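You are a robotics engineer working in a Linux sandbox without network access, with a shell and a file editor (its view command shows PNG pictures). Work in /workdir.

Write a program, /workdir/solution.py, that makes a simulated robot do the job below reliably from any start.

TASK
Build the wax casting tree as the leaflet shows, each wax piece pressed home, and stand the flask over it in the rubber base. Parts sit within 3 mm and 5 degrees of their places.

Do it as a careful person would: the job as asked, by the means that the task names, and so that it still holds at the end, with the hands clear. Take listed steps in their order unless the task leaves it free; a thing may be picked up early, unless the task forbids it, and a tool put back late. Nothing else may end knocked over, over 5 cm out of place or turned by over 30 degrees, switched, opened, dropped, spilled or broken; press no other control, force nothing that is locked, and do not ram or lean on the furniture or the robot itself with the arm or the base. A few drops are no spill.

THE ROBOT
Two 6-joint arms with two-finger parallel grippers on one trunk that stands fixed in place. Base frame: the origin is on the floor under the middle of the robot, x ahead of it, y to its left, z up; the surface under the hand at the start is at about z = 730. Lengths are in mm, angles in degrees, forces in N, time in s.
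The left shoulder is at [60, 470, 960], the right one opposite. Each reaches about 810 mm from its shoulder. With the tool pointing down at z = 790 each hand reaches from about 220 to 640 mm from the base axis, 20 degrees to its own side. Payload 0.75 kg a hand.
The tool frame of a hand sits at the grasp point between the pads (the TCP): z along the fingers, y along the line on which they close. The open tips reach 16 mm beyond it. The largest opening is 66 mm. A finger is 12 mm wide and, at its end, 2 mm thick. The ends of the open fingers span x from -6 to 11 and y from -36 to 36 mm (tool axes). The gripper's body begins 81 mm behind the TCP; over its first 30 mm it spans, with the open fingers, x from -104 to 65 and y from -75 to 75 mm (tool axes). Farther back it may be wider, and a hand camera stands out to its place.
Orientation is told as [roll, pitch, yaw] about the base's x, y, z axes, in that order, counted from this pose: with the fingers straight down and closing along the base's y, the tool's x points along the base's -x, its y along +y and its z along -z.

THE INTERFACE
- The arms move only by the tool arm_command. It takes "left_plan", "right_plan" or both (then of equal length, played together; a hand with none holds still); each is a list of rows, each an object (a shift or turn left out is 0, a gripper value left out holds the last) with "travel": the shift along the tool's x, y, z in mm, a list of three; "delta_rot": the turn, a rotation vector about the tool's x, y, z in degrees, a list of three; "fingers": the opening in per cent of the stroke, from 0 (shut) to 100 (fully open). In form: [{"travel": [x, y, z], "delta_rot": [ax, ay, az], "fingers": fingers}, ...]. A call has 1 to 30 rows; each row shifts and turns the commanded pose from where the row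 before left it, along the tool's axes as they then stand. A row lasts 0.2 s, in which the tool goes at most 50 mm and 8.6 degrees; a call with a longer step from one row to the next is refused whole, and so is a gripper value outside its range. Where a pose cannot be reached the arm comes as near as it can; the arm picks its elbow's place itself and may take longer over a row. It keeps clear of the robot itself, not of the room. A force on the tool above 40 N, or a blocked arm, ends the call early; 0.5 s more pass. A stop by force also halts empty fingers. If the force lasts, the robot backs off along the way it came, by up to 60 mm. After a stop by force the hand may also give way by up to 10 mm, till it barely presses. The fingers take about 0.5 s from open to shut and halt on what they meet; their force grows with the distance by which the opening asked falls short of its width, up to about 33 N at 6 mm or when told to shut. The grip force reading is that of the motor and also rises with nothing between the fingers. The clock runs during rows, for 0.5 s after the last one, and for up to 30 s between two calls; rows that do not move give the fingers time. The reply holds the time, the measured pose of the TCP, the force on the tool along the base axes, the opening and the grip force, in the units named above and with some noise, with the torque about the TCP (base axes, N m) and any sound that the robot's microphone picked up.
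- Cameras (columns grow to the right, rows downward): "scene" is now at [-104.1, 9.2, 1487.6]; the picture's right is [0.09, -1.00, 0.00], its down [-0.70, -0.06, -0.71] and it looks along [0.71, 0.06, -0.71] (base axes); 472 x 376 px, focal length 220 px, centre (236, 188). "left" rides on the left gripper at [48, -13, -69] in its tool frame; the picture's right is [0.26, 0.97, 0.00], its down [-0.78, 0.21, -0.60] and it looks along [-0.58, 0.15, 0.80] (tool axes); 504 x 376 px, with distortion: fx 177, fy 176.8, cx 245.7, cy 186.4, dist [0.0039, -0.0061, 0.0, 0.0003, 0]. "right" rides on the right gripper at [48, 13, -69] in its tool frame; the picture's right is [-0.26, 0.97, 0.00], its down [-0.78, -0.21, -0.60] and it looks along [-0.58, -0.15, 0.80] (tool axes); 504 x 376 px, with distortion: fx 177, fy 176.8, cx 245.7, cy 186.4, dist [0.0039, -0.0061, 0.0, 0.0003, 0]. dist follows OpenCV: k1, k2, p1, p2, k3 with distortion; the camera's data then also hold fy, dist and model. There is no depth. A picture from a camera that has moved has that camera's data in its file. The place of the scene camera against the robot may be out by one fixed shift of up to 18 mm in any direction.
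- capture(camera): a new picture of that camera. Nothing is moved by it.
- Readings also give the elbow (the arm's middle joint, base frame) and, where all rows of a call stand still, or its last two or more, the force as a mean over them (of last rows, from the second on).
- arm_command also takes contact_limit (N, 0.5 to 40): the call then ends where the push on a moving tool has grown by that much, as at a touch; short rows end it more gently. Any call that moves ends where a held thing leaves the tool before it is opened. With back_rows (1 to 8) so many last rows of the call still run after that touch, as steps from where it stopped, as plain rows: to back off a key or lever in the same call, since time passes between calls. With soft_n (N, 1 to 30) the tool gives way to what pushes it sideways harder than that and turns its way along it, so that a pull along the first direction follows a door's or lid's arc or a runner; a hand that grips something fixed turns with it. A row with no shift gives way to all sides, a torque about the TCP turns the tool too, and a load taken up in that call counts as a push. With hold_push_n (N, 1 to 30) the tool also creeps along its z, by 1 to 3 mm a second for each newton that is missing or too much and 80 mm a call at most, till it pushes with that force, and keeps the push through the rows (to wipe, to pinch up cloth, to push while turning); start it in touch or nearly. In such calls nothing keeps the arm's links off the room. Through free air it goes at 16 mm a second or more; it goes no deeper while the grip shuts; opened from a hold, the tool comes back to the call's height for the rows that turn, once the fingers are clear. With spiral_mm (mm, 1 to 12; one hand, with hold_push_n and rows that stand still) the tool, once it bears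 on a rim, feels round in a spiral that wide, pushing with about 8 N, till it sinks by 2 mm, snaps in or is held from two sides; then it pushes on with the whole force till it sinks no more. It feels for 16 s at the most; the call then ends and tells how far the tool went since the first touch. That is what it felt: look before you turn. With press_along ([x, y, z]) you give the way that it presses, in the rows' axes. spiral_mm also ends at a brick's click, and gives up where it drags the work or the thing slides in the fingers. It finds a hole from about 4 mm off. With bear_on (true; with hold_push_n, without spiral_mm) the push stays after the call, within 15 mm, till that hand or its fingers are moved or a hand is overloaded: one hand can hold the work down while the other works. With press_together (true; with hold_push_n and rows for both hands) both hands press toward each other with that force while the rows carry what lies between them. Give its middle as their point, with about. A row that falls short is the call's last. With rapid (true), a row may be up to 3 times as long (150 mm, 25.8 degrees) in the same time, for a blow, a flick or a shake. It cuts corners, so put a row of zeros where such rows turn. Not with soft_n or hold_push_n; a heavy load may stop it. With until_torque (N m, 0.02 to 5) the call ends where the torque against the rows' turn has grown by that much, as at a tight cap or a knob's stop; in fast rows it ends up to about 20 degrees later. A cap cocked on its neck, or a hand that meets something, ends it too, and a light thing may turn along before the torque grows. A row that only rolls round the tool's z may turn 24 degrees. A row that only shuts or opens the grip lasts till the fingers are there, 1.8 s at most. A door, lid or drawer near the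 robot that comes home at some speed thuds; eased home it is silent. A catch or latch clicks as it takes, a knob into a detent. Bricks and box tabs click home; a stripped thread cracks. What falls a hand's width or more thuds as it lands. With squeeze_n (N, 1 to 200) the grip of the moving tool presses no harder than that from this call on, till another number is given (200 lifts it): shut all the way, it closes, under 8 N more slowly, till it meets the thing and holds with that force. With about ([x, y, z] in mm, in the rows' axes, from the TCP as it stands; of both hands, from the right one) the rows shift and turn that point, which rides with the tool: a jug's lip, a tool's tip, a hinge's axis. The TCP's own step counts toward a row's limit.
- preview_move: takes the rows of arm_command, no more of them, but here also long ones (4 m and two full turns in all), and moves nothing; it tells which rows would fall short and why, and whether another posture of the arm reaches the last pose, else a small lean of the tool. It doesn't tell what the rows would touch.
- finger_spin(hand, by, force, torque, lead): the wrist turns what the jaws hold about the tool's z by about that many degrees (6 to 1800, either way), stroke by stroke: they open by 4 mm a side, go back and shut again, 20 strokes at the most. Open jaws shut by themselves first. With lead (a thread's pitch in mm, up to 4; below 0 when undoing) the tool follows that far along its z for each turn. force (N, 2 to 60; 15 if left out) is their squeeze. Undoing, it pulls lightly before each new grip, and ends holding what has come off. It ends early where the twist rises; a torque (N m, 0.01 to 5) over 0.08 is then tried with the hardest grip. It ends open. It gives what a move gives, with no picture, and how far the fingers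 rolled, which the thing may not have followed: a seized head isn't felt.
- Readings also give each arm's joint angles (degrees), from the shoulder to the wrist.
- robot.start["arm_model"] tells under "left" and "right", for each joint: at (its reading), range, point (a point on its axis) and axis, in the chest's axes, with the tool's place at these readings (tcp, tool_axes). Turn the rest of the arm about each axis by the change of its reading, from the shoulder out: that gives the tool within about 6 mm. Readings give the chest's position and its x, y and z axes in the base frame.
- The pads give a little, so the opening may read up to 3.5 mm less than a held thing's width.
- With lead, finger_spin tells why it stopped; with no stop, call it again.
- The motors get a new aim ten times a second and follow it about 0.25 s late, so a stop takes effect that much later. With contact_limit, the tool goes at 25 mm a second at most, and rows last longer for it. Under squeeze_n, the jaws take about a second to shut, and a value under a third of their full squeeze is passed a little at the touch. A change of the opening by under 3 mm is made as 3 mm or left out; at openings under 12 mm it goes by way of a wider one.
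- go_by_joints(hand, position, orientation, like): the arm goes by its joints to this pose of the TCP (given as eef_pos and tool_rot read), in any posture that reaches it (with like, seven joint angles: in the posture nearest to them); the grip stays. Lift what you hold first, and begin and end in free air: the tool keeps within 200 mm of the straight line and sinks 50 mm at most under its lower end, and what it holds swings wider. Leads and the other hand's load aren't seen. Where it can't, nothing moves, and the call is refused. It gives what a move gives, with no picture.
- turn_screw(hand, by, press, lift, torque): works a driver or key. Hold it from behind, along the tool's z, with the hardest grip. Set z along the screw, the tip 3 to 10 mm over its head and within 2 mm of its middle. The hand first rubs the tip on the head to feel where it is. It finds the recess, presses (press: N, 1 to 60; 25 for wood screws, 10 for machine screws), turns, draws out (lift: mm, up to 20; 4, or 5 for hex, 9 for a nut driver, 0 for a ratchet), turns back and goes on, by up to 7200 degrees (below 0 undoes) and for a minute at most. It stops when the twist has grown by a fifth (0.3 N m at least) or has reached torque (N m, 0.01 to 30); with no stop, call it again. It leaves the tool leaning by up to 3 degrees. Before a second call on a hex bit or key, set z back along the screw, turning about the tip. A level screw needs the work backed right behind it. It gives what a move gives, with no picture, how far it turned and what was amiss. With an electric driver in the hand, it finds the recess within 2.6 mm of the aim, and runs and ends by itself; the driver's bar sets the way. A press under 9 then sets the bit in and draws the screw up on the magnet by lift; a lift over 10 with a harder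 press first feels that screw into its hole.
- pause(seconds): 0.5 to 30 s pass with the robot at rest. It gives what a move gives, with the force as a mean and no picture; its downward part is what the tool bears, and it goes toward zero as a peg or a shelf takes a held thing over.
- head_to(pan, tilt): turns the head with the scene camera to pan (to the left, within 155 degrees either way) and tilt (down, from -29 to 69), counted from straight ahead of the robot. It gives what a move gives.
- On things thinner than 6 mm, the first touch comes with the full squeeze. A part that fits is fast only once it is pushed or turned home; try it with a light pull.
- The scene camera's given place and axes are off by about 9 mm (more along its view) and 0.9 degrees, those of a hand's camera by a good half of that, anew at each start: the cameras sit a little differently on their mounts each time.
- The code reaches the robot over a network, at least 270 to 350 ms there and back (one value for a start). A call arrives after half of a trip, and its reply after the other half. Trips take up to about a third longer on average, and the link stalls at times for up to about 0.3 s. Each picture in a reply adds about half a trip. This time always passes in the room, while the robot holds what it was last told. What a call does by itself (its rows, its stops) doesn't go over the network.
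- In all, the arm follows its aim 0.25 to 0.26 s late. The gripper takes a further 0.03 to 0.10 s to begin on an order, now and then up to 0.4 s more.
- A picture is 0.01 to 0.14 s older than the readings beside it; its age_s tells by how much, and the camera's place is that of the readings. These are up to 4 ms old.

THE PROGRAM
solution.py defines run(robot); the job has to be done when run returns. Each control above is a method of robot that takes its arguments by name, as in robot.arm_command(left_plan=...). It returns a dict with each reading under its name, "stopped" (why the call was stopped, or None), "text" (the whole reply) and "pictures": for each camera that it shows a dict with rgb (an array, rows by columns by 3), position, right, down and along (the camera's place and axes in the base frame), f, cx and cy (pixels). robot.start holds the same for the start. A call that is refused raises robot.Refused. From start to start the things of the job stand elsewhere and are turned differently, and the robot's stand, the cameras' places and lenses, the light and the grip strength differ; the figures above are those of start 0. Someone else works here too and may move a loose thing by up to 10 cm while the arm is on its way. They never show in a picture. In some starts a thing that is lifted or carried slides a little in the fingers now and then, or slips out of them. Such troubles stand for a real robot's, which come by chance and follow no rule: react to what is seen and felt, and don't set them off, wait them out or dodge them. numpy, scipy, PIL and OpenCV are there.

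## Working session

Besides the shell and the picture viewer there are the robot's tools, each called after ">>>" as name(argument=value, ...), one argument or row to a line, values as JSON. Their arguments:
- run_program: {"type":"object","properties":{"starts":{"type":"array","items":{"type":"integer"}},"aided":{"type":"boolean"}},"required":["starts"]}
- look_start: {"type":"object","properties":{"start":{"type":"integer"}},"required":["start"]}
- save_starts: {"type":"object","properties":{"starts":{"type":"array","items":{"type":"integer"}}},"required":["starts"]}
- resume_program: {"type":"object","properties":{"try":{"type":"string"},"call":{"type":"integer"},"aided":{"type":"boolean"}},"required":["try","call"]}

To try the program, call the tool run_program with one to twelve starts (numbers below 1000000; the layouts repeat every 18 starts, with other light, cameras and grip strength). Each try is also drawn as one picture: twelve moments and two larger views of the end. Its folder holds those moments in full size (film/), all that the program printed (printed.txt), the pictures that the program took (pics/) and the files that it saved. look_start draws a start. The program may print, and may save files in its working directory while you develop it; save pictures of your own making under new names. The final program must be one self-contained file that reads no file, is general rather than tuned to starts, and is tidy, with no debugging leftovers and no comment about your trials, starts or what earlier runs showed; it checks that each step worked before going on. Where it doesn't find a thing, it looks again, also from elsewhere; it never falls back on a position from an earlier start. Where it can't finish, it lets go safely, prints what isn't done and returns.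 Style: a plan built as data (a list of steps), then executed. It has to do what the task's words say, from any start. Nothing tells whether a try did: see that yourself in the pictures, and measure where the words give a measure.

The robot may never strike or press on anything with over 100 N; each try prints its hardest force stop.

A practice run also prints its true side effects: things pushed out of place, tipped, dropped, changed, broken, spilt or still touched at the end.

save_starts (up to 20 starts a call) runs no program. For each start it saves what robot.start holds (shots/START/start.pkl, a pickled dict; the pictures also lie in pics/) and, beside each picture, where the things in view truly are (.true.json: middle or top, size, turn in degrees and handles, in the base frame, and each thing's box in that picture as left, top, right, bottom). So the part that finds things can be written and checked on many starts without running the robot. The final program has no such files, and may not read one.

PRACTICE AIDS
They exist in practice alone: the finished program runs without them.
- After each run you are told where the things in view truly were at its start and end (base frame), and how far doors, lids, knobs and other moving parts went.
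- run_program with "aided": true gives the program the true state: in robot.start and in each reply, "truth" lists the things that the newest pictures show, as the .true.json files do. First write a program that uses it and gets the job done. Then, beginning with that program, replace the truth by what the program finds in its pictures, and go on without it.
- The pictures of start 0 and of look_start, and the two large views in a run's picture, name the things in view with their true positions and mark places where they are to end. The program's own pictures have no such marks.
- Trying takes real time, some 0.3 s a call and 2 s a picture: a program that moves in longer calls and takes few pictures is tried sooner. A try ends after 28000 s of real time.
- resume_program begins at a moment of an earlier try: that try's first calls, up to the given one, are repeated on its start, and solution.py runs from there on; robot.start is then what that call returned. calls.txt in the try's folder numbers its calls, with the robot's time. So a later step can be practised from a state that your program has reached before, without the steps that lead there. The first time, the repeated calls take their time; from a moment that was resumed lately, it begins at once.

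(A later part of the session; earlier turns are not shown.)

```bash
    point = carry(world.board.world(), place)
    return min((arm for arm in world.arms if not arm.held), key=lambda arm: np.linalg.norm(arm.kinematics.shoulder - point))


def safe_height(world):
    """How low a searching hand may go: above the flask, as long as its place is unknown."""
    return world.board.position[2] + (60 if world.flask in world.things else FLASK_HEIGHT + 45)


def inspect(world, body, place):
    """Looks closely at a place and enters the lost thing if it is there."""
    arm, radius, shots = nearest_free_arm(world, place), body.shape.radius, []
    toward = arm.kinematics.shoulder - carry(world.board.world(), place)
    for side in (0,) if body is world.flask else (-50, 50):
        direction = carry(spin(side), unit(toward * [1, 1, 0])) + EZ
        view = behold(world, arm, place, min(radius, 40), 70 + 2 * radius, direction, safe_height(world))
        if view:
            shots.append(Snapshot(world, view, body))
    if not shots:
        return False
    if body is world.flask:
        T, sigma = shots[-1].spot_flask(place[:2] + [[-25], [25]], []), spread((3, 3, 2), (0.7, 0.7, 4))
    else:
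        T, sigma = match_silhouettes(shots, body.shape, place, world.rng), spread(2, 4)
    if T is None:
        return False
    body.reset(world.board, T, sigma, shift(*body.shape.middle))
    if not shots[-1].view.fit([body], world.scene(arm) + [body], world.rng, [body]):
        return False
    world.things.append(body)
    body.misses = 0
    return True


def lookouts(world, body):
    """Snapshots in which to seek a lost thing: from the head, then from the hands over each quarter."""
    view = overview(world)
    world.fit(view)
    yield Snapshot(world, view, body)
    for place in box((-110, 50), (-260, -80, 80, 240), [50]):
        arm = nearest_free_arm(world, place)
        view = behold(world, arm, place, 30, 230, carry(spin(world.rng.uniform(120, 240)), [1, 0, 2]), safe_height(world))
        if view:
            yield Snapshot(world, view, body)


def find(world, body):
    """Seeks a loose thing from scratch."""
    for arm in world.arms:
        park(world, arm)
    world.things = [thing for thing in world.things if thing is not body]
    for _ in range(2):
        rejected = []
        for shot in lookouts(world, body):
            place = shot.spot(body, rejected)
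            if place is not None:
                if inspect(world, body, place):
                    return
                rejected.append(place)
    raise Trouble(f"the {body.name} is nowhere to be seen")


def find_board(world):
    """Finds the board with the base and the racked pieces, then checks it with both hand cameras."""
    kit = [world.board, world.base] + [piece for name in RACKS for piece in world.stock[name]]
    furniture = [world.body(name, world.board, np.eye(4)) for name in ("table", "leaflet")]
    poses = np.array([shift(x, y, BOARD_HEIGHT) @ spin(yaw)
                      for x, y, yaw in box(range(340, 680, 7), range(-300, 240, 7), (-8, -4, 0, 4, 8))])
    for pan, tilt in ((0, 52), (-12, 46), (12, 58)):
        reply = world.ask("head_to", pan=pan, tilt=tilt)
        picture = world.ask("capture", camera="scene")["pictures"]["scene"]
        world.head = Frame(world.belief, None, picture_pose(picture), spread((10, 10, 16), 0.8))
        view = overview(world)
        world.board.T = poses[len(poses) // 2]
        best = poses[view.scan(world.board, kit, kit + furniture, poses).argmax()]
        world.board.reset(None, best, spread((25, 25, 4), (0.1, 0.1, 2)))
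        if view.fit(kit, kit + furniture, world.rng, [world.board]):
            break
    else:
        raise Trouble("the board is nowhere to be seen")
    world.things, world.fixtures = kit, world.fixtures + furniture
    for arm, place, direction in ((world.left, (-20, 150, 50), (-1, 0.3, 1.8)), (world.left, (-20, 80, 50), (0, 1, 1.5)),
                                  (world.right, (-30, -60, 50), (-1, -0.6, 1.8))):
        behold(world, arm, np.array(place), 30, 260, np.array(direction), safe_height(world))


def find_loose_things(world):
    view = overview(world)
    world.fit(view)
    shot = Snapshot(world, view, None)
    for body in (world.flask, world.green, world.red):
        place = shot.spot(body, [])
        if place is None or not inspect(world, body, place):
            find(world, body)


'''
s=s.replace("WORK_AREA = np.array","BOARD_HEIGHT = 739.0\nWORK_AREA = np.array").replace('reply = world.ask("head_to"','world.ask("head_to"')
open('src/h_search.py','w').write(s)
s=open('src/d_vision.py').read()
s=s.replace('''        contrast, scores = np.vstack([outline.contrast for outline in outlines]), []
''','''        contrast, scores = np.vstack([outline.contrast for outline in outlines]), []
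        points, normals, contrast = points[::2], normals[::2], contrast[::2]
''')
open('src/d_vision.py','w').write(s)
EOF
cat > src/i_grasp.py <<'EOF'
# ------------------------------------------------------------------------------------ planning

HOVER = 25.0


class Grip:
    """A way to hold a thing. Its frame lies between the pads, with y along the closing line and z up.

    A flat piece may be taken askew, as it turns in its rack to suit the fingers.
    """

    def __init__(self, frame, tilt, width, opening, cost, askew=0, bite=5):
        self.frame, self.width, self.opening, self.cost, self.askew = frame, width, opening, cost, askew
        self.hold = frame @ lean(0, tilt) @ shift(-3, 0, bite - 16)
        self.take = spin(askew) @ self.hold


def flat_grips(height, width):
    return [Grip(spin(side) @ shift(z=height), tilt, width, 22 + abs(askew) / 4, abs(tilt - 42) / 5 + abs(askew) / 4, askew)
            for side, tilt, askew in box((-90, 90), range(22, 63, 5), (0, -9, 9, -17, 17, -25, 25))]


def trunk_grips(height, width):
    return [Grip(spin(side) @ shift(z=height), tilt, width, 30, abs(tilt - 35) / 5)
            for side, tilt in box(range(0, 360, 15), range(5, 70, 10))]


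def wall_grips(radius, top, width, bite, tilts):
    return [Grip(spin(angle) @ shift(radius, 0, top - bite * np.cos(tilt * DEG)) @ spin(side), tilt, width, width + 16,
                 abs(tilt - 25) / 5, bite=bite) for angle, side, tilt in box(range(0, 360, 15), (-90, 90), tilts)]


GRIPS = {"ring": flat_grips(31, 6.7), "leaf": flat_grips(30, 3.8), "fan": flat_grips(32, 3.8),
         "red": trunk_grips(39, 12.2), "green": trunk_grips(47, 11),
         "flask": wall_grips(FLASK_RADIUS - 0.75, FLASK_HEIGHT - 2, 1.5, 14, range(10, 65, 10)),
         "base": wall_grips(48.5, 21, 7, 4, range(20, 65, 10))}


class Seat:
    """A place for a thing: its pose there, the turns that look alike, and how it goes in."""

    def __init__(self, parent, T, turns, depth=PEG, rise=PEG + HOVER, snaps=True):
        self.parent, self.T, self.turns = parent, T, turns
        self.depth, self.rise, self.snaps, self.thing = depth, rise, snaps, None

    def world(self):
        return self.parent.world() @ self.T


class Move:
    def __init__(self, arm, body, grip, seat, turn_):
        self.arm, self.body, self.grip, self.seat, self.turn = arm, body, grip, seat, turn_


def strain(q):
    """How awkward postures are: stretched out, with a straight wrist or near a joint's stop."""
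    over = [(q[..., 1] - 52) / 4, (30 - q[..., 4]) / 6, (np.abs(q[..., 3]) - 110) / 15, (np.abs(q[..., 5]) - 130) / 15,
            (q[..., 4] - 105) / 6, (40 - q[..., 2]) / 8]
    return np.nan_to_num((np.maximum(over, 0) ** 2).sum(0), nan=np.inf)


def reach_cost(arm, poses, rises):
    """The strain of tool poses and of the places straight above them."""
    costs = [strain(arm.angles_for(shift(z=rise) @ poses.reshape(-1, 4, 4))) for rise in rises]
    return np.max(costs, axis=0).reshape(poses.shape[:-2])


def headroom(world, arm, body, gap, T, rises):
    """The least clearance of the hand on its way down to a tool pose."""
    room = Room(world, arm, gap, spare=[body], alone=True)
    return min(room.at(q, 8) for q in arm.angles_for(np.array([shift(z=rise) @ T for rise in rises])))


def pick_headroom(world, arm, body, grip):
    T = body.world() @ grip.take
    points, radii = arm.balls(arm.angles_for(T[None])[0], grip.opening, np.zeros((0, 3)))
    own = body.shape.clearance(carry(inverse(body.world()), points), radii, 8)
    return min(headroom(world, arm, body, grip.opening, T, (0, 12, HOVER)), 2 * own)


def place_headroom(world, arm, body, grip, T):
    return headroom(world, arm, body, grip.width + 9, T, (0, 12, HOVER))


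def crowding(clearance):
    return np.inf if clearance < 2 else 40 / clearance - 5


def cheapest(costs, extra):
    """The index with the least sum of a known cost and an extra one that is dear to work out."""
    best, tried = (np.inf, None), 0
    for i in np.argsort(costs, axis=None):
        index = np.unravel_index(i, costs.shape)
        if costs[index] >= best[0] or tried > (60 if best[1] else 600):
            break
        best, tried = min(best, (costs[index] + extra(*index), index), key=lambda pair: pair[0]), tried + 1
    return best


def plan_move(world, arm, body, seat):
    """The best way for an arm to take a thing to a seat, with its cost."""
    grips = GRIPS[body.name]
    if body.name in RACKS and angle_between(body.world()[:3, 2], EZ) > 30:
        grips = [grip for grip in grips if not grip.askew]
    takes = body.world() @ np.array([grip.take for grip in grips])
    places = seat.world() @ np.array([spin(angle) for angle in seat.turns]) @ np.array([[grip.hold] for grip in grips])
    lift = seat.rise if body is world.flask else HOVER
    costs = reach_cost(arm, takes, (0, lift)) / 2 + [grip.cost for grip in grips]
    costs = costs[:, None] + reach_cost(arm, places, (0, seat.rise))
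    picking = functools.cache(lambda i: crowding(pick_headroom(world, arm, body, grips[i])))
    cost, index = cheapest(costs, lambda i, j: picking(i) if picking(i) == np.inf else
                           picking(i) + crowding(place_headroom(world, arm, body, grips[i], places[i, j])))
    return cost, index and Move(arm, body, grips[index[0]], seat, seat.turns[index[1]])


def plan_relay(world, body, seat):
    """The best first move of a flat piece to a free hole in a rack, from which it can go on to its seat."""
    best, home = (np.inf, None), body.T
    taken = [carry(inverse(world.board.world()), thing.position)[:2] for thing in world.things if thing is not body]
    for x, y in itertools.chain(*RACKS.values()):
        if np.linalg.norm(np.array(taken) - (x, y), axis=1).min() > 25:
            for yaw in (0, -20, 20):
                stand = Seat(world.board, shift(x, y, RACK_TOP - PEG) @ spin(yaw), (0, 180), snaps=False)
                body.T = stand.T
                onward = plan_move(world, world.builder, body, seat)[0]
                body.T = home
                for arm in world.arms if onward < best[0] else ():
                    cost, move = plan_move(world, arm, body, stand)
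                    best = min(best, (cost + onward, move), key=lambda pair: pair[0])
    return best


def plan_step(world, name, seats):
    """The next move towards filling one of the seats with a thing of the given kind."""
    bodies = [body for body in world.stock[name] if not body.seat]
    seats, arms = [seat for seat in seats if not seat.thing], world.arms
    if name in RACKS:
        arms, side = [world.builder], np.sign(world.builder.kinematics.shoulder[1])
        bodies.sort(key=lambda body: -side * body.position[1])
        seats.sort(key=lambda seat: side * seat.T[1, 3])
    for body in bodies:
        options = [plan_move(world, arm, body, seats[0]) for arm in arms]
        if name in RACKS and options[0][0] > 25:
            cost, move = plan_relay(world, body, seats[0])
            options.append((cost + 15, move))
        cost, move = min(options, key=lambda pair: pair[0])
        if move:
            return move
    raise Trouble(f"no way to take the {name} to its place")


def plan_stance(world):
    """Which arm sets the flat pieces, and how far the base is turned to bring their cups within its reach."""
    red = shift(z=BOSS_TOP - PEG)
    green = red @ shift(z=RED_TOP - PEG)
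    seats = np.array([red @ shift(x, y, RED_CUP_TOP - PEG) for x, y in RED_CUPS]
                     + [green @ shift(x, y, GREEN_CUP_TOP - PEG) for x, y in GREEN_CUPS])
    holds = np.array([grip.hold for grip in GRIPS["ring"] if not grip.askew])
    takes = np.array([grip.take for grip in GRIPS["ring"]])
    pieces = np.array([piece.world() for name in RACKS for piece in world.stock[name]])
    options = []
    for arm in world.arms:
        relays = (reach_cost(arm, pieces[:, None] @ takes, [0]).min(1) > 15).sum()
        for angle in (0, -20, 20, -28, 28, -36, 36):
            worst = reach_cost(arm, world.board.world() @ spin(angle) @ seats[:, None] @ holds, [0]).min(1).max()
            options.append((worst + 3 * relays + (4 + abs(angle) / 20) * bool(angle), arm, angle))
    return min(options, key=lambda option: option[0])[1:]


EOF
cat > src/j_handle.py <<'EOF'
# ------------------------------------------------------------------------------------ handling

SLIDING = spread((1.5, 0.2, 1.5), (0.6, 3, 0.6))


def settle(arm, goal, point, tolerance):
    """Nudges a point of the hand to where it would be with the tool at the goal."""
    for _ in range(5):
        now = carry(arm.tool.world(), point)
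        error = carry(goal, point) - now
        if np.linalg.norm(error) < tolerance:
            return
        arm.nudge(now, error, np.ones(3))


def confirm(world, arm, body):
    """Makes sure that a thing stands where it is believed to be, or nearly."""
    view = arm.view()
    if not world.fit(view, arm, [body]) and body.samples:
        body.loosen(spread((3, 3, 1), (4, 4, 8)), shift(*body.shape.middle))
        if not world.fit(view, arm, [body]):
            raise Lost(body)


def reach_for(world, arm, body, grip):
    """Brings the open fingers down round a thing, checking on the way that it is still there."""
    goal = lambda rise: shift(z=rise) @ body.world() @ grip.take
    far = arm.angles_for(np.array([goal(rise) for rise in (70, 55, 40, HOVER)]))
    room = Room(world, arm, grip.opening, alone=True)
    travel(world, arm, next((q for q in far if room.at(q) > 10), arm.exact(goal(HOVER))), grip.opening)
    if Room(world, arm, grip.opening, spare=[body]).at(arm.exact(goal(0))) < 1:
        park(world, world.other(arm))
    for rise, step in ((18, 10), (0, 4)):
        confirm(world, arm, body)
        arm.slide(goal(rise), step)
    confirm(world, arm, body)
    settle(arm, goal(0), carry(inverse(grip.hold), grip.frame[:3, 3]), 1.0)


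def shut_on(arm, body, grip):
    arm.grip(0, rest=5)
    if abs(arm.gap - grip.width) > 1.5 + 0.1 * grip.width:
        withdraw(arm, grip.opening)
        raise Lost(body)


def withdraw(arm, gap, rise=HOVER + 10):
    arm.slacken()
    arm.grip(gap, rest=4)
    arm.slide(shift(z=rise) @ arm.tool.world(), 6)


def pick(world, move):
    arm, body, grip = move.arm, move.body, move.grip
    reach_for(world, arm, body, grip)
    shut_on(arm, body, grip)
    body.T = body.T @ spin(grip.askew)
    body.attach(arm.tool)
    arm.held, body.grip = body, grip
    flat = body.name in RACKS
    body.loosen(spread((0.7, 2, 0.5), (3, 2, 6 if flat else 2)), grip.frame)
    body.pin(inverse(grip.hold), spread((50, 0.25, 50), (1, 50, 1 if flat else 50)), grip.frame)
    arm.slide(shift(z=HOVER) @ arm.tool.world(), 4)
    check_hold(arm)
    study(world, arm, [arm])


def study(world, arm, eyes, slack=1.0):
    """Finds anew how the thing sits in the fingers."""
    body = arm.held
    views = [(eye, eye.view()) for eye in eyes]
    for scale in (slack, 2, 4):
        body.loosen(scale * SLIDING, body.grip.frame)
        if [eye for eye, view in views if world.fit(view, eye, [body])]:
            return
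    if world.flask is not body:
        raise Lost(body)


def post_observer(world, arm, seat):
    """Takes the free hand's camera to where it sees best what the working hand's camera cannot."""
    mouth = carry(seat.world(), seat.depth * EZ)
    size = arm.held.shape.radius

    def doubt(eyes):
        rays = np.stack(np.broadcast_arrays(eyes - mouth, arm.camera.position - mouth), 1)
        square = (rays ** 2).sum(-1)[..., None, None]
        sureness = ((np.eye(3) - rays[..., None] * rays[..., None, :] / square) / square).sum(1)
        return np.sqrt(np.diagonal(np.linalg.inv(sureness), axis1=1, axis2=2) @ [1, 1, 0.5]) / 200

    points = mouth + np.outer([2, 8, 18], EZ)
    ignored = [arm.held] + (world.things if arm.held is world.flask else [])
    return watch(world, world.other(arm), points, (50 + 1.5 * size, 330), doubt, ignored=ignored)


def lower(world, arm, seat, offset):
    """Feels the held thing down to the mouth of its seat; tells whether it got there in line."""
    for _ in range(14):
        error = carry(seat.world(), [*offset, seat.depth]) - arm.held.position
        height, aside = -error[2], np.hypot(*error[:2])
        if height < 0.2:
            return aside < 2
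        error[2] = np.clip(-1 - height, -2.5, 0) if aside < 0.7 + 0.2 * height else np.clip(2 - height, -2, 1)
        arm.nudge(arm.held.position, error, np.array([1, 1, 0.7]))
        check_hold(arm)
        if height > 2:
            arm.trim()
    return height < 1.5


def push_home(world, arm, seat):
    """Presses ever harder as long as the thing goes in; tells whether it is home."""
    body, force, world.sounds = arm.held, 3, []
    left = lambda: carry(inverse(seat.world()), body.position)[2]
    for _ in range(14):
        before = left()
        arm.press(body.position, force, np.clip(before, 0.5, 2))
        check_hold(arm)
        if any("snap" in sound for sound in world.sounds):
            return True
        if before - left() < 0.7:
            if not seat.snaps and left() < 2:
                return True
            force += 3 if left() > seat.depth - 4 else 4
            if force > (9 if left() > seat.depth - 3.5 else 25):
                break
    return False


def insert(world, move):
    """Takes the held thing to its seat and presses it home."""
    arm, body, seat = move.arm, move.body, move.seat
    goal = lambda rise: seat.world() @ shift(z=rise) @ spin(move.turn) @ inverse(body.T)
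    travel(world, arm, arm.exact(goal(seat.rise)))
    study(world, arm, [arm])
    eyes = [world.other(arm), arm] if post_observer(world, arm, seat) else [arm]
    study(world, arm, eyes, 0.5)
    for attempt in range(8):
        arm.slide(goal(seat.depth + 6), 3, relax=False)
        study(world, arm, eyes, 0.3)
        offset = world.rng.normal(0, 0.2 * attempt, 2)
        if lower(world, arm, seat, offset) and push_home(world, arm, seat):
            return
        arm.slacken()
        study(world, arm, eyes, 0.7)
        depth = carry(inverse(seat.world()), body.position)[2]
        arm.slide(shift(z=seat.depth + 12 - depth) @ arm.tool.world(), 4)
        study(world, arm, eyes, 0.7)
    raise Trouble(f"the {body.name} does not go in")


def release(world, move):
    """Lets go of a thing in its seat and enters it there."""
    arm, body, seat = move.arm, move.body, move.seat
    body.attach(seat.parent)
    arm.held = None
    withdraw(arm, arm.gap + 10)
    turn_ = 0 if len(seat.turns) == 4 else heading(inverse(seat.T) @ body.T)
    body.reset(seat.parent, seat.T @ spin(turn_), spread(0.2, (0.6, 0.6, 2)))
    if seat.snaps:
        seat.thing, body.seat = body, seat
    confirm(world, arm, body)


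def turn_base(world, angle):
    """Turns the base in its ring, by its rim, until it stands at an angle to the board."""
    base, arm, grips = world.base, world.builder, GRIPS["base"]
    for _ in range(4):
        change = angle - heading(base.T)
        if abs(change) < (6 if angle else 2):
            return
        arcs = base.world() @ np.array([[spin(share * change) @ grip.hold for share in (0, 0.5, 1)] for grip in grips])
        costs = reach_cost(arm, arcs, (0, HOVER)).max(1) + [grip.cost for grip in grips]

        def tightness(i):
            clearance = [pick_headroom(world, arm, base, grips[i])]
            home, base.T = base.T, base.T @ spin(change)
            clearance.append(pick_headroom(world, arm, base, grips[i]))
            base.T = home
            return crowding(min(clearance))

        index = cheapest(costs, tightness)[1]
        if not index:
            break
        grip = grips[index[0]]
        reach_for(world, arm, base, grip)
        shut_on(arm, base, grip)
        start, centre = arm.tool.world(), base.world()
        arm.follow([arm.exact(centre @ spin(part) @ inverse(centre) @ start) for part in np.linspace(0, change, 16)[1:]])
        base.T = base.T @ spin(heading(arm.tool.world() @ inverse(start)))
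        base.loosen(spread((0.5, 0.5, 0), (0, 0, 3)))
        world.board.loosen(spread((1, 1, 0), (0, 0, 0.3)))
        withdraw(arm, grip.opening)
        confirm(world, arm, base)
    raise Trouble("the base does not turn")


EOF
cat > src/k_job.py <<'EOF'
# ----------------------------------------------------------------------------------------- job

def recover(world, body):
    """Finds a thing again that was moved or has slipped from the fingers."""
    for arm in world.arms:
        if arm.held is body:
            body.attach(world.board)
            arm.held = None
            world.things.remove(body)
    find(world, body)


def fill(world, name, seats):
    """Fills each of the seats with a thing of the given kind."""
    move, setbacks = None, 0
    while not all(seat.thing for seat in seats):
        try:
            if not (move and move.arm.held):
                for body in (world.flask, world.green, world.red):
                    if body.misses >= 2 and not body.seat:
                        recover(world, body)
                move = plan_step(world, name, seats)
                pick(world, move)
            insert(world, move)
            release(world, move)
        except Trouble as trouble:
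            setbacks += 1
            print(f"Trying again: {trouble}.")
            if setbacks > 5:
                raise
            if isinstance(trouble, Lost) and not trouble.body.seat:
                recover(world, trouble.body)


def take_stance(world):
    world.builder, angle = plan_stance(world)
    turn_base(world, angle)


def clear_hands(world):
    for arm in world.arms:
        park(world, arm)


def make_plan(world):
    """The leaflet's steps, as (what, action, arguments)."""
    square, flat, any_way = (0, 90, 180, 270), (0, 180), range(0, 360, 15)
    trunk = lambda parent, top: [Seat(parent, shift(z=top - PEG), square)]
    cups = lambda parent, places, top: [Seat(parent, shift(x, y, top - PEG), flat) for x, y in places]
    rim = [Seat(world.base, shift(z=BASE_FLOOR), any_way, depth=10, rise=145, snaps=False)]
    return [
        ("find the board", find_board, ()),
        ("find the tiers and the flask", find_loose_things, ()),
        ("press the red tier into the base", fill, ("red", trunk(world.base, BOSS_TOP))),
        ("bring the cups within reach", take_stance, ()),
        ("press the rings into the red cups", fill, ("ring", cups(world.red, RED_CUPS, RED_CUP_TOP))),
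        ("press the green tier into the red one", fill, ("green", trunk(world.red, RED_TOP))),
        ("press the leaves into the green cups", fill, ("leaf", cups(world.green, GREEN_CUPS, GREEN_CUP_TOP))),
        ("press the fan into the top", fill, ("fan", cups(world.green, [(0, 0)], GREEN_TOP))),
        ("leave the base square to the board", turn_base, (0,)),
        ("stand the flask in the base", fill, ("flask", rim)),
        ("take the hands clear", clear_hands, ()),
    ]


def run(robot):
    world = World(robot)
    plan = make_plan(world)
    for number, (what, action, arguments) in enumerate(plan):
        try:
            action(world, *arguments)
        except Trouble as trouble:
            print(f"Giving up: {trouble}. Not done: " + "; ".join(step[0] for step in plan[number:]) + ".")
            return
        print(f"Done: {what}.")
EOF
sed -i 's/^import itertools/import functools\nimport itertools/' src/a_geometry.py
python3 - <<'EOF'
s=open('/workdir/src/j_handle.py').read()
s=s.replace("    if seat.snaps:\n        seat.thing","    if seat.parent is not world.board:\n        seat.thing")
open('/workdir/src/j_handle.py','w').write(s)
EOF
cat > t40.py <<'EOF'
from fake import *
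import fake,env
LAY={0:((470,70),(-103,-5,-173),(96,-51,56),(18,-157)),1:((420,-80),(-130,-103,120,28),(-51,-270,89),(42,-158)),3:((420,-80),(-70,-114,-6),(-80,-340,102,54),(74,-167)),4:((520,-180),(46,-295,86),(50,-144,179),(-174,9)),5:((470,70),(-80,-260,90,38),(-172,-56,86),(11,-299)),6:((570,20),(31,-131,17),(-128,48,78),(39,-280)),7:((570,-30),(-174,-216,-170),(-162,15,-52),(-3,-260)),8:((470,-30),(-156,-174,-125),(-173,-10,145),(9,-221)),9:((470,-80),(-161,-273,-53),(-156,-28,178),(-5,-239)),10:((470,20),(-202,-150,38,38),(-109,14,130),(30,-285)),11:((520,-130),(-46,-290,52),(61,-235,-1),(-158,19)),12:((470,-30),(-137,29,-168),(-19,-321,-56),(-6,-177)),13:((420,20),(-120,-277,146,28),(40,-308,161),(31,-133)),14:((420,-30),(-121,-203,-68),(-116,-11,33),(69,-280)),15:((470,-130),(-29,-240,153),(107,-80,137),(-133,-20)),16:((470,-80),(102,37,-169),(-136,-284,-116),(-11,-285)),17:((470,20),(-127,-351,-129,38),(-85,-199,-81),(13,-303))}
G=env.__dict__
def fit(s,wanted,scene,rng,needed=()):
    for b in wanted: b.support,b.samples=.8,100
    return True
View.fit=fit
def trial(n,verbose=True):
    r=Fake(n);W=World(r);b,red,green,fl=LAY[n];W.board.T=shift(*b,739)
    for body,p in((W.red,red),(W.green,green),(W.flask,(*fl,0))):
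        T=spin(p[2])@spin(p[3] if len(p)>3 else 0,unit(np.array([1,1.,0])) if body is W.red else EX);body.T=shift(p[0],p[1],-carry(T,body.shape.corners)[:,2].min()-(9 if p[0]<-190 or p[1]<-335 else 0))@T
    W.things=[W.board,W.base]+[x for v in W.stock.values() for x in v];W.fixtures+=[W.body(k,W.board,np.eye(4)) for k in('table','leaflet')]
    cur={};log=[]
    def wrap_(name,f):
        o=G[name];G[name]=lambda *a,**k:f(o,*a,**k);return o
    def shut(o,arm,body,grip): r.width=lambda h:grip.width;return o(arm,body,grip)
    def ins(o,world,m):
        cur['m']=m;g=m.grip;q=m.arm.exact(m.seat.world()@spin(m.turn)@g.hold)
        log.append('%s%s t%d%s s%.0f b%.0f%s'%(m.arm.name[0].upper(),m.body.name,angle_between(-g.hold[:3,2],EZ)+.5,' k%d'%g.askew if g.askew else '',q[1],q[4],' RELAY' if m.seat.parent is W.board else ''));return o(world,m)
    def obs(o,world,arm,seat):
        ok=o(world,arm,seat);log[-1]+=' o%.0f'%np.linalg.norm(world.other(arm).camera.position-seat.world()[:3,3]) if ok else ' NOOBS';return ok
    old={k:wrap_(k,f) for k,f in(('shut_on',shut),('insert',ins),('post_observer',obs))}
    def after(h):
        m=cur.get('m')
        if m and m.arm.held and m.arm.name==h:
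            T=r.K[h].forward(r.q[h])@m.body.T;p=carry(inverse(m.seat.world()),T[:3,3])
            if p[2]<1 and np.hypot(*p[:2])<4: return 'snap'
    r.after=after;t0=time.time();clear_hands(W)
    try:
        for what,act,args in make_plan(W)[2:]:
            act(W,*args)
            if act is G['take_stance']: log.append('TURN %.0f'%heading(W.base.T))
    except Trouble as e:
        log.append('FAIL '+what+': '+str(e))
    G.update(old);print(n,'cpu %.0f sim %.0f calls %d pics %d'%(time.time()-t0,r.t,r.calls,r.pics),'; '.join(log),flush=True)
if __name__=='__main__':
    for n in sys.argv[1:]: trial(int(n))
EOF
export OMP_NUM_THREADS=1 OPENBLAS_NUM_THREADS=1; (python3 t40.py 12 7 > o1.txt 2>&1 & python3 t40.py 11 4 > o2.txt 2>&1; wait); cat o1.txt o2.txt
```

```text
12 cpu 185 sim 700 calls 200 pics 120 Lred t35 s51 b33 o160; TURN 0; Lring t42 s58 b46 o190; Lring t42 s58 b49 o184; Lring t42 s49 b40 o155; Lring t42 s50 b43 o154; Rgreen t35 s51 b66 o163; Lleaf t42 s49 b46 o151; Lleaf t42 s55 b52 o131; Lleaf t42 s49 b50 o138; Lleaf t42 s44 b44 o157; Lfan t42 s48 b49 o148; Rflask t30 s35 b38 o186
7 cpu 3 sim 65 calls 18 pics 10 Rred t35 s55 b32 o159; FAIL bring the cups within reach: the base does not turn
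Trying again: no free way for the right arm.
Trying again: no free way for the right arm.
Trying again: no free way for the right arm.
Trying again: no free way for the right arm.
Trying again: no free way for the right arm.
Trying again: no free way for the right arm.
11 cpu 34 sim 140 calls 41 pics 24 Rred t35 s52 b63 o159; TURN 0; Lring t42 s51 b53 RELAY o213; Rring t22 k-17 s49 b58; Rring t22 k-17 s49 b58; Rring t22 k-17 s49 b58; Rring t22 k-17 s49 b58; Rring t22 k-17 s49 b58; Rring t22 k-17 s49 b58; FAIL press the rings into the red cups: no free way for the right arm
Trying again: no free way for the left arm.
Trying again: no free way for the left arm.
Trying again: no free way for the left arm.
Trying again: no free way for the left arm.
Trying again: no free way for the left arm.
Trying again: no free way for the left arm.
4 cpu 35 sim 432 calls 120 pics 70 Rred t35 s43 b50 o201; TURN 0; Rring t22 s44 b55 o159; Rring t42 s46 b55 o165; Rring t42 s38 b49 o180; Rring t42 s41 b53 o169; Rgreen t35 s31 b33 o186; Rleaf t42 s41 b57 o136; FAIL press the leaves into the green cups: no free way for the left arm
```

```bash
cd /workdir && ls && wc -l src/*.py && cat mk.sh
```

```text
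ba.py
dev.py
e1.py
e2.py
e3.py
e4.py
e5.py
e6.py
env.py
fake.py
fing.pkl
fits12.pkl
fits30.pkl
kin.py
kit0.py
lib0.py
lib1.py
mk.sh
o1.txt
o2.txt
pics
runs
sf.py
shots
show.py
solution.py
src
st
start0
t1.pkl
t1.py
t10.py
t11.py
t12.py
t13.py
t14.py
t15.py
t16.py
t17.py
t18.py
t19.py
t2.pkl
t2.py
t20.py
t21.py
t22.py
t23.py
t24.py
t25.py
t3.py
t30.py
t31.py
t32.py
t33.py
t34.py
t35.py
t36.py
t4.py
t40.py
t5.py
t6.py
t7.py
t8.py
t9.py
tools.py
v
vis.py
x1.py
x10.py
x11.py
x12.py
x2.py
x3.py
x4.py
x5.py
x6.py
x7.py
x8.py
x9.py
xk.py
  203 src/a_geometry.py
   84 src/b_models.py
   93 src/c_belief.py
  222 src/d_vision.py
  321 src/e_arm.py
   59 src/f_world.py
  123 src/g_motion.py
  234 src/h_search.py
  169 src/i_grasp.py
  197 src/j_handle.py
   75 src/k_job.py
 1780 total
#!/bin/bash
# usage: mk.sh [experiment.py]  -> solution.py with the dev wrapper ; mk.sh final -> clean
cd /workdir
if [ "$1" = final ]; then cat src/*.py > solution.py; else cat src/*.py xk.py $1 dev.py > solution.py; fi
python3 -c "import ast;ast.parse(open('solution.py').read())" && wc -l solution.py
```

```bash
cd /workdir && cat src/a_geometry.py src/b_models.py
```

```text
"""Builds the wax casting tree and stands the flask over it.

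Every thing is a solid model whose outline is fitted to the camera pictures. One Kalman filter
holds the places of the things together with the errors of the arms and of the cameras.
Lengths are in mm and joint angles in degrees.
"""
import functools
import itertools

import cv2
import numpy as np
from scipy.linalg import block_diag
from scipy.spatial import ConvexHull
from scipy.spatial.transform import Rotation

# ------------------------------------------------------------------------------------ geometry

EX, EY, EZ = np.eye(3)
DEG = np.pi / 180


class Trouble(Exception):
    """A step could not be done."""


def unit(v):
    return v / np.maximum(np.linalg.norm(v, axis=-1, keepdims=True), 1e-12)


def skew(v):
    return np.array([[0, -v[2], v[1]], [v[2], 0, -v[0]], [-v[1], v[0], 0]])


def turn(vector):
    """The rotation matrix of a rotation vector in radians."""
    angle = max(np.linalg.norm(vector), 1e-12)
    K = skew(np.asarray(vector) / angle)
    return np.eye(3) + np.sin(angle) * K + (1 - np.cos(angle)) * K @ K


def pose(R=np.eye(3), p=(0, 0, 0)):
    T = np.eye(4)
    T[:3, :3], T[:3, 3] = R, p
    return T


def shift(x=0, y=0, z=0):
    return pose(p=(x, y, z))


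def spin(degrees, axis=EZ):
    return pose(turn(axis * degrees * DEG))


def inverse(T):
    return pose(T[:3, :3].T, -T[:3, :3].T @ T[:3, 3])


def carry(T, points):
    return np.asarray(points) @ T[:3, :3].T + T[:3, 3]


def twist(x):
    return pose(turn(x[3:]), x[:3])


def untwist(T):
    return np.r_[T[:3, 3], Rotation.from_matrix(T[:3, :3]).as_rotvec()]


def adjoint(T):
    R = T[:3, :3]
    return np.block([[R, skew(T[:3, 3]) @ R], [np.zeros((3, 3)), R]])


def between(A, B, share):
    return A @ twist(share * untwist(inverse(A) @ B))


def heading(T):
    return np.arctan2(T[1, 0], T[0, 0]) / DEG


def angle_between(a, b):
    return np.arccos(np.clip(unit(a) @ unit(b), -1, 1)) / DEG


def wrap(angle, period=360):
    return (angle + period / 2) % period - period / 2


def spread(mm, degrees):
    """Six standard deviations of a pose; each argument is one number or three."""
    return np.r_[np.ones(3) * mm, np.ones(3) * degrees * DEG]


def box(*ranges):
    return np.array(list(itertools.product(*ranges)), float)


def circle(radius, sides):
    t = np.arange(sides + 1) * 2 * np.pi / sides
    return radius * (1 + (np.pi / sides) ** 2 / 3) * np.c_[np.cos(t), np.sin(t)]


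def rod(a, b, radius, end_radius=None, sides=16):
    a, b = np.array(a, float), np.array(b, float)
    along = unit(b - a)
    across = unit(np.cross(along, EY if abs(along[1]) < 0.9 else EX))
    rim = circle(1, sides)[1:] @ [across, np.cross(along, across)]
    return np.vstack([a + radius * rim, b + (end_radius or radius) * rim])


def post(x, y, low, high, radius, end_radius=None, sides=16):
    return rod([x, y, low], [x, y, high], radius, end_radius, sides)


def lathe(section, sides):
    """The convex pieces of a ring whose section is given as (radius, z) corners."""
    rims = np.array([np.c_[circle(r, sides), np.full(sides + 1, z)] for r, z in section])
    return [rims[:, i:i + 2].reshape(-1, 3) for i in range(sides)]


def tube(inner, outer, low, high, sides=36):
    return lathe(list(itertools.product((inner, outer), (low, high))), sides)


def loft(sections):
    return [np.vstack(pair) for pair in zip(sections, sections[1:])]


class Shape:
    """A solid made of convex parts, given as (material, list of corner arrays) pairs."""

    def __init__(self, *groups):
        self.parts = [corners for _, parts in groups for corners in parts]
        self.material = np.array([material for material, parts in groups for _ in parts])
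        planes, balls, edges = [], [], []
        for number, corners in enumerate(self.parts):
            hull = ConvexHull(corners)
            normals = hull.equations[:, :3]
            planes.append(hull.equations[np.unique(hull.equations.round(4) + 0.0, axis=0, return_index=True)[1]])
            middle = (corners.min(0) + corners.max(0)) / 2
            balls.append([*middle, np.linalg.norm(corners - middle, axis=1).max()])
            edges += [[*corners[face[i - 1]], *corners[face[i - 2]], *normals[f], *normals[other], number]
                      for f, face in enumerate(hull.simplices) for i, other in enumerate(hull.neighbors[f])
                      if other > f and normals[f] @ normals[other] < 0.99999]
        most = max(map(len, planes))
        self.planes = np.array([np.vstack([p, np.tile(p[0], (most - len(p), 1))]) for p in planes])
        self.balls, self.edges = np.array(balls), np.array(edges)
        self.corners = np.vstack(self.parts)
        self.middle = (self.corners.min(0) + self.corners.max(0)) / 2
        self.radius = np.linalg.norm(self.corners - self.middle, axis=1).max()
        cells = np.round(self.corners / (2 + self.radius / 12))
        self.probes = self.corners[np.unique(cells + 0.0, axis=0, return_index=True)[1]]

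    def cast(self, eye, rays):
        """Distance, material and surface normal where each ray first meets the solid."""
        offset, radius = self.balls[:, :3] - eye, self.balls[:, 3]
        along = rays @ offset.T
        ray, part = np.nonzero(((offset ** 2).sum(1) - along ** 2 < radius ** 2) & (along > -radius))
        slope = np.einsum("nfj,nj->nf", self.planes[part, :, :3], rays[ray])
        slope[np.abs(slope) < 1e-9] = 1e-9
        cross = -(self.planes @ np.r_[eye, 1])[part] / slope
        entries = np.where(slope < 0, cross, -1e9)
        entry = entries.max(1)
        hit = np.flatnonzero((entry > 0) & (entry < np.where(slope > 0, cross, 1e9).min(1)))
        hit = hit[np.argsort(-entry[hit])]
        return ray[hit], entry[hit], self.material[part[hit]], self.planes[part[hit], entries[hit].argmax(1), :3]

    def outline(self, eye, step):
        """Points on the outline and the creases, a given angle apart, with their outward normals."""
        a, b, first, second = np.split(self.edges[:, :12], 4, axis=1)
        front, other = ((eye - a) * first).sum(1) > 0, ((eye - a) * second).sum(1) > 0
        keep = (front != other) | (front & ((first * second).sum(1) < 0.5))
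        a, b, outward, part = a[keep], b[keep], (first + second)[keep], self.edges[keep, 12].astype(int)
        length = np.linalg.norm(unit(a - eye) - unit(b - eye), axis=1) / step
        ends = np.r_[0, np.cumsum(length)]
        at = np.arange(0.5, ends[-1])
        i = np.searchsorted(ends, at) - 1
        points = a[i] + ((at - ends[i]) / length[i])[:, None] * (b - a)[i]
        normals = unit(np.cross((b - a)[i], points - eye))
        normals *= np.sign((normals * outward[i]).sum(1) + 1e-9)[:, None]
        return points, normals, self.material[part[i]]

    def filling(self, step):
        """A grid of points that fills the solid."""
        grid = box(*[np.arange(low + step / 2, high, step) for low, high in zip(self.corners.min(0), self.corners.max(0))])
        return grid[np.any([(grid @ p[:, :3].T + p[:, 3]).max(1) < 0 for p in self.planes], axis=0)]

    def clearance(self, points, radii, within):
        """A lower bound of the distance between the solid and a set of balls."""
        near = np.linalg.norm(points - self.middle, axis=1) - radii < self.radius + within
        if not near.any():
            return within
        points, radii = points[near], radii[near]
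        rough = np.linalg.norm(points[:, None] - self.balls[:, :3], axis=2) - self.balls[:, 3]
        i, part = np.nonzero(rough - radii[:, None] < within)
        planes = self.planes[part]
        distance = (np.einsum("nfj,nj->nf", planes[..., :3], points[i]) + planes[..., 3]).max(1)
        return (np.maximum(distance, rough[i, part]) - radii[i]).min(initial=within)


# -------------------------------------------------------------------------------------- models

ROOM, TABLE, BOARD, WOOD, YELLOW, RED, GREEN, RUBBER, STEEL, HOLE, FINGER, ROBOT = range(12)
# How each material looks beside the board: log(R/G), log(G/B) and a share of log brightness.
LOOKS = np.array([[-0.15, -0.15, 0.2], [-0.05, 0.1, 0.25], [0, 0, 0], [0.15, 0.2, 0.1], [0.05, 0.7, 0.15],
                  [0.9, -0.15, -0.1], [-0.9, 0.25, 0.05], [-0.25, -0.25, -0.35], [-0.08, -0.08, -0.15],
                  [0, 0, -0.7], [-0.25, -0.25, -0.35], [-0.25, -0.25, -0.35]])

PEG = 9.0
BOSS_TOP, BASE_FLOOR, RACK_TOP = 22.0, 10.0, 14.0
RED_TOP, RED_CUP_TOP, GREEN_TOP, GREEN_CUP_TOP = 45.5, 29.2, 53.5, 40.3
RED_CUPS = [(27, 0), (0, 27), (-27, 0), (0, -27)]
GREEN_CUPS = [(17.7, 17.7), (-17.7, 17.7), (-17.7, -17.7), (17.7, -17.7)]
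RACKS = {"ring": [(-110, y) for y in (290, 240, 190, 140)],
         "leaf": [(-20, y) for y in (290, 240, 190, 140)],
         "fan": [(70, 190)]}
LOOSE = ("red", "green", "flask")
PUCKS = [(-105, -135), (-105, -225)]
FLASK_RADIUS, FLASK_HEIGHT = 44.5, 140.0
FLASK_HOLES = [(angle + 15 * (row % 2), 30 + 20 * row) for row in range(5) for angle in range(0, 360, 30)]


def round_hole(x, y, z):
    return post(x, y, z - 0.1, z + 0.05, 2.2, sides=12)


def square_hole(x, y, z):
    return box((x - 3.1, x + 3.1), (y - 3.1, y + 3.1), (z - 0.1, z + 0.05))


def tier(colour, trunk, hole, cups, cup_top):
    low = cup_top - 12.3
    return Shape((colour, [box((-2.7, 2.7), (-2.7, 2.7), (0, PEG)), *trunk]),
                 (colour, [post(x, y, low, cup_top, 5.1) for x, y in cups]),
                 (colour, [rod([0, 0, low - 4.9], [x, y, low + 0.5], 2.3, sides=8) for x, y in cups]),
                 (HOLE, [hole] + [round_hole(x, y, cup_top) for x, y in cups]))


def flat_piece(sections):
    stem = [post(0, 0, 0, PEG, 2, sides=12), post(0, 0, PEG, 14, 3.6, 1.7, sides=12)]
    return Shape((YELLOW, stem + loft(sections)))


def blade(widths):
    return flat_piece([box((-1.9, 1.9), (-width, width), (z,)) for z, width in widths])


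def band():
    return flat_piece([np.array([[side * share * (2.85 + 0.85 * z), radius * y, 25 + radius * z] for side in (-1, 1)
                                 for radius, share in ((9.3, 0.7), (10.2, 1), (11.05, 0.65))]) for y, z in circle(1, 20)])


def finger(side, grow=0.0):
    """One finger in the tool's frame, with the jaws shut."""
    sections = [(16 + grow, -1.2, 7.9, 1.1), (-20, -13.6, 15.4, 17.1), (-38, -19.6, 19.2, 24.4),
                (-48, -23, 28.1, 25.4), (-54, -25, 27.8, 26), (-60, -23.5, 23.2, 27.9), (-81, -17, 17, 26)]
    parts = loft([box((far - grow, near + grow), side * np.array([1.55 - 0.09 * z - grow, back + grow]), (z,))
                  for z, far, near, back in sections])
    return Shape((ROBOT if grow else FINGER, parts[:2]), (ROBOT, parts[2:]))


SHAPES = {
    "board": Shape((BOARD, [box((-180, 140), (-330, 330), (-9, 0))]),
                   (WOOD, [box((x - 11, x + 11), (120, 310), (0, RACK_TOP)) for (x, _), *_ in RACKS.values()]),
                   (WOOD, tube(52.6, 59.9, 0, 6) + [post(x, y, 0, RACK_TOP, 14) for x, y in PUCKS]),
                   (HOLE, [round_hole(x, y, RACK_TOP) for holes in RACKS.values() for x, y in holes]),
                   (HOLE, [square_hole(x, y, RACK_TOP) for x, y in PUCKS])),
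    "base": Shape((RUBBER, tube(45, 52, 0, 20) + [post(0, 0, 0, BASE_FLOOR, 48), post(0, 0, 0, BOSS_TOP, 12)]),
                  (HOLE, [square_hole(0, 0, BOSS_TOP)])),
    "red": tier(RED, [post(0, 0, PEG, RED_TOP, 5.9), post(0, 0, 34, RED_TOP, 6.95)],
                square_hole(0, 0, RED_TOP), RED_CUPS, RED_CUP_TOP),
    "green": tier(GREEN, [post(0, 0, PEG, GREEN_TOP, 5.9)], round_hole(0, 0, GREEN_TOP), GREEN_CUPS, GREEN_CUP_TOP),
    "ring": band(),
    "leaf": blade([(13, 1.3), (16, 3.1), (20, 6), (25, 7.7), (30, 7.3), (35, 5.6), (39, 3.1), (42.7, 0.4)]),
    "fan": blade([(13, 1.8), (18, 2.5), (24, 4.7), (30, 8.3), (35, 11.1), (38, 8.7), (40.4, 2.2)]),
    "flask": Shape((STEEL, tube(FLASK_RADIUS - 1.5, FLASK_RADIUS, 0, FLASK_HEIGHT)),
                   (HOLE, [carry(spin(angle), rod([FLASK_RADIUS, 0, z], [FLASK_RADIUS + 0.15, 0, z], 5, sides=10))
                           for angle, z in FLASK_HOLES])),
    "table": Shape((TABLE, [box((-215, 330), (-370, 900), (-40, -9))])),
    "leaflet": Shape((ROOM, [np.vstack([box((150, 230), (-330, 330), (-9,)), box((200, 230), (-330, 330), (265,))])])),
    "platform": Shape((ROBOT, [box((-300, 203), (-630, 630), (755, 835))])),
}
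```

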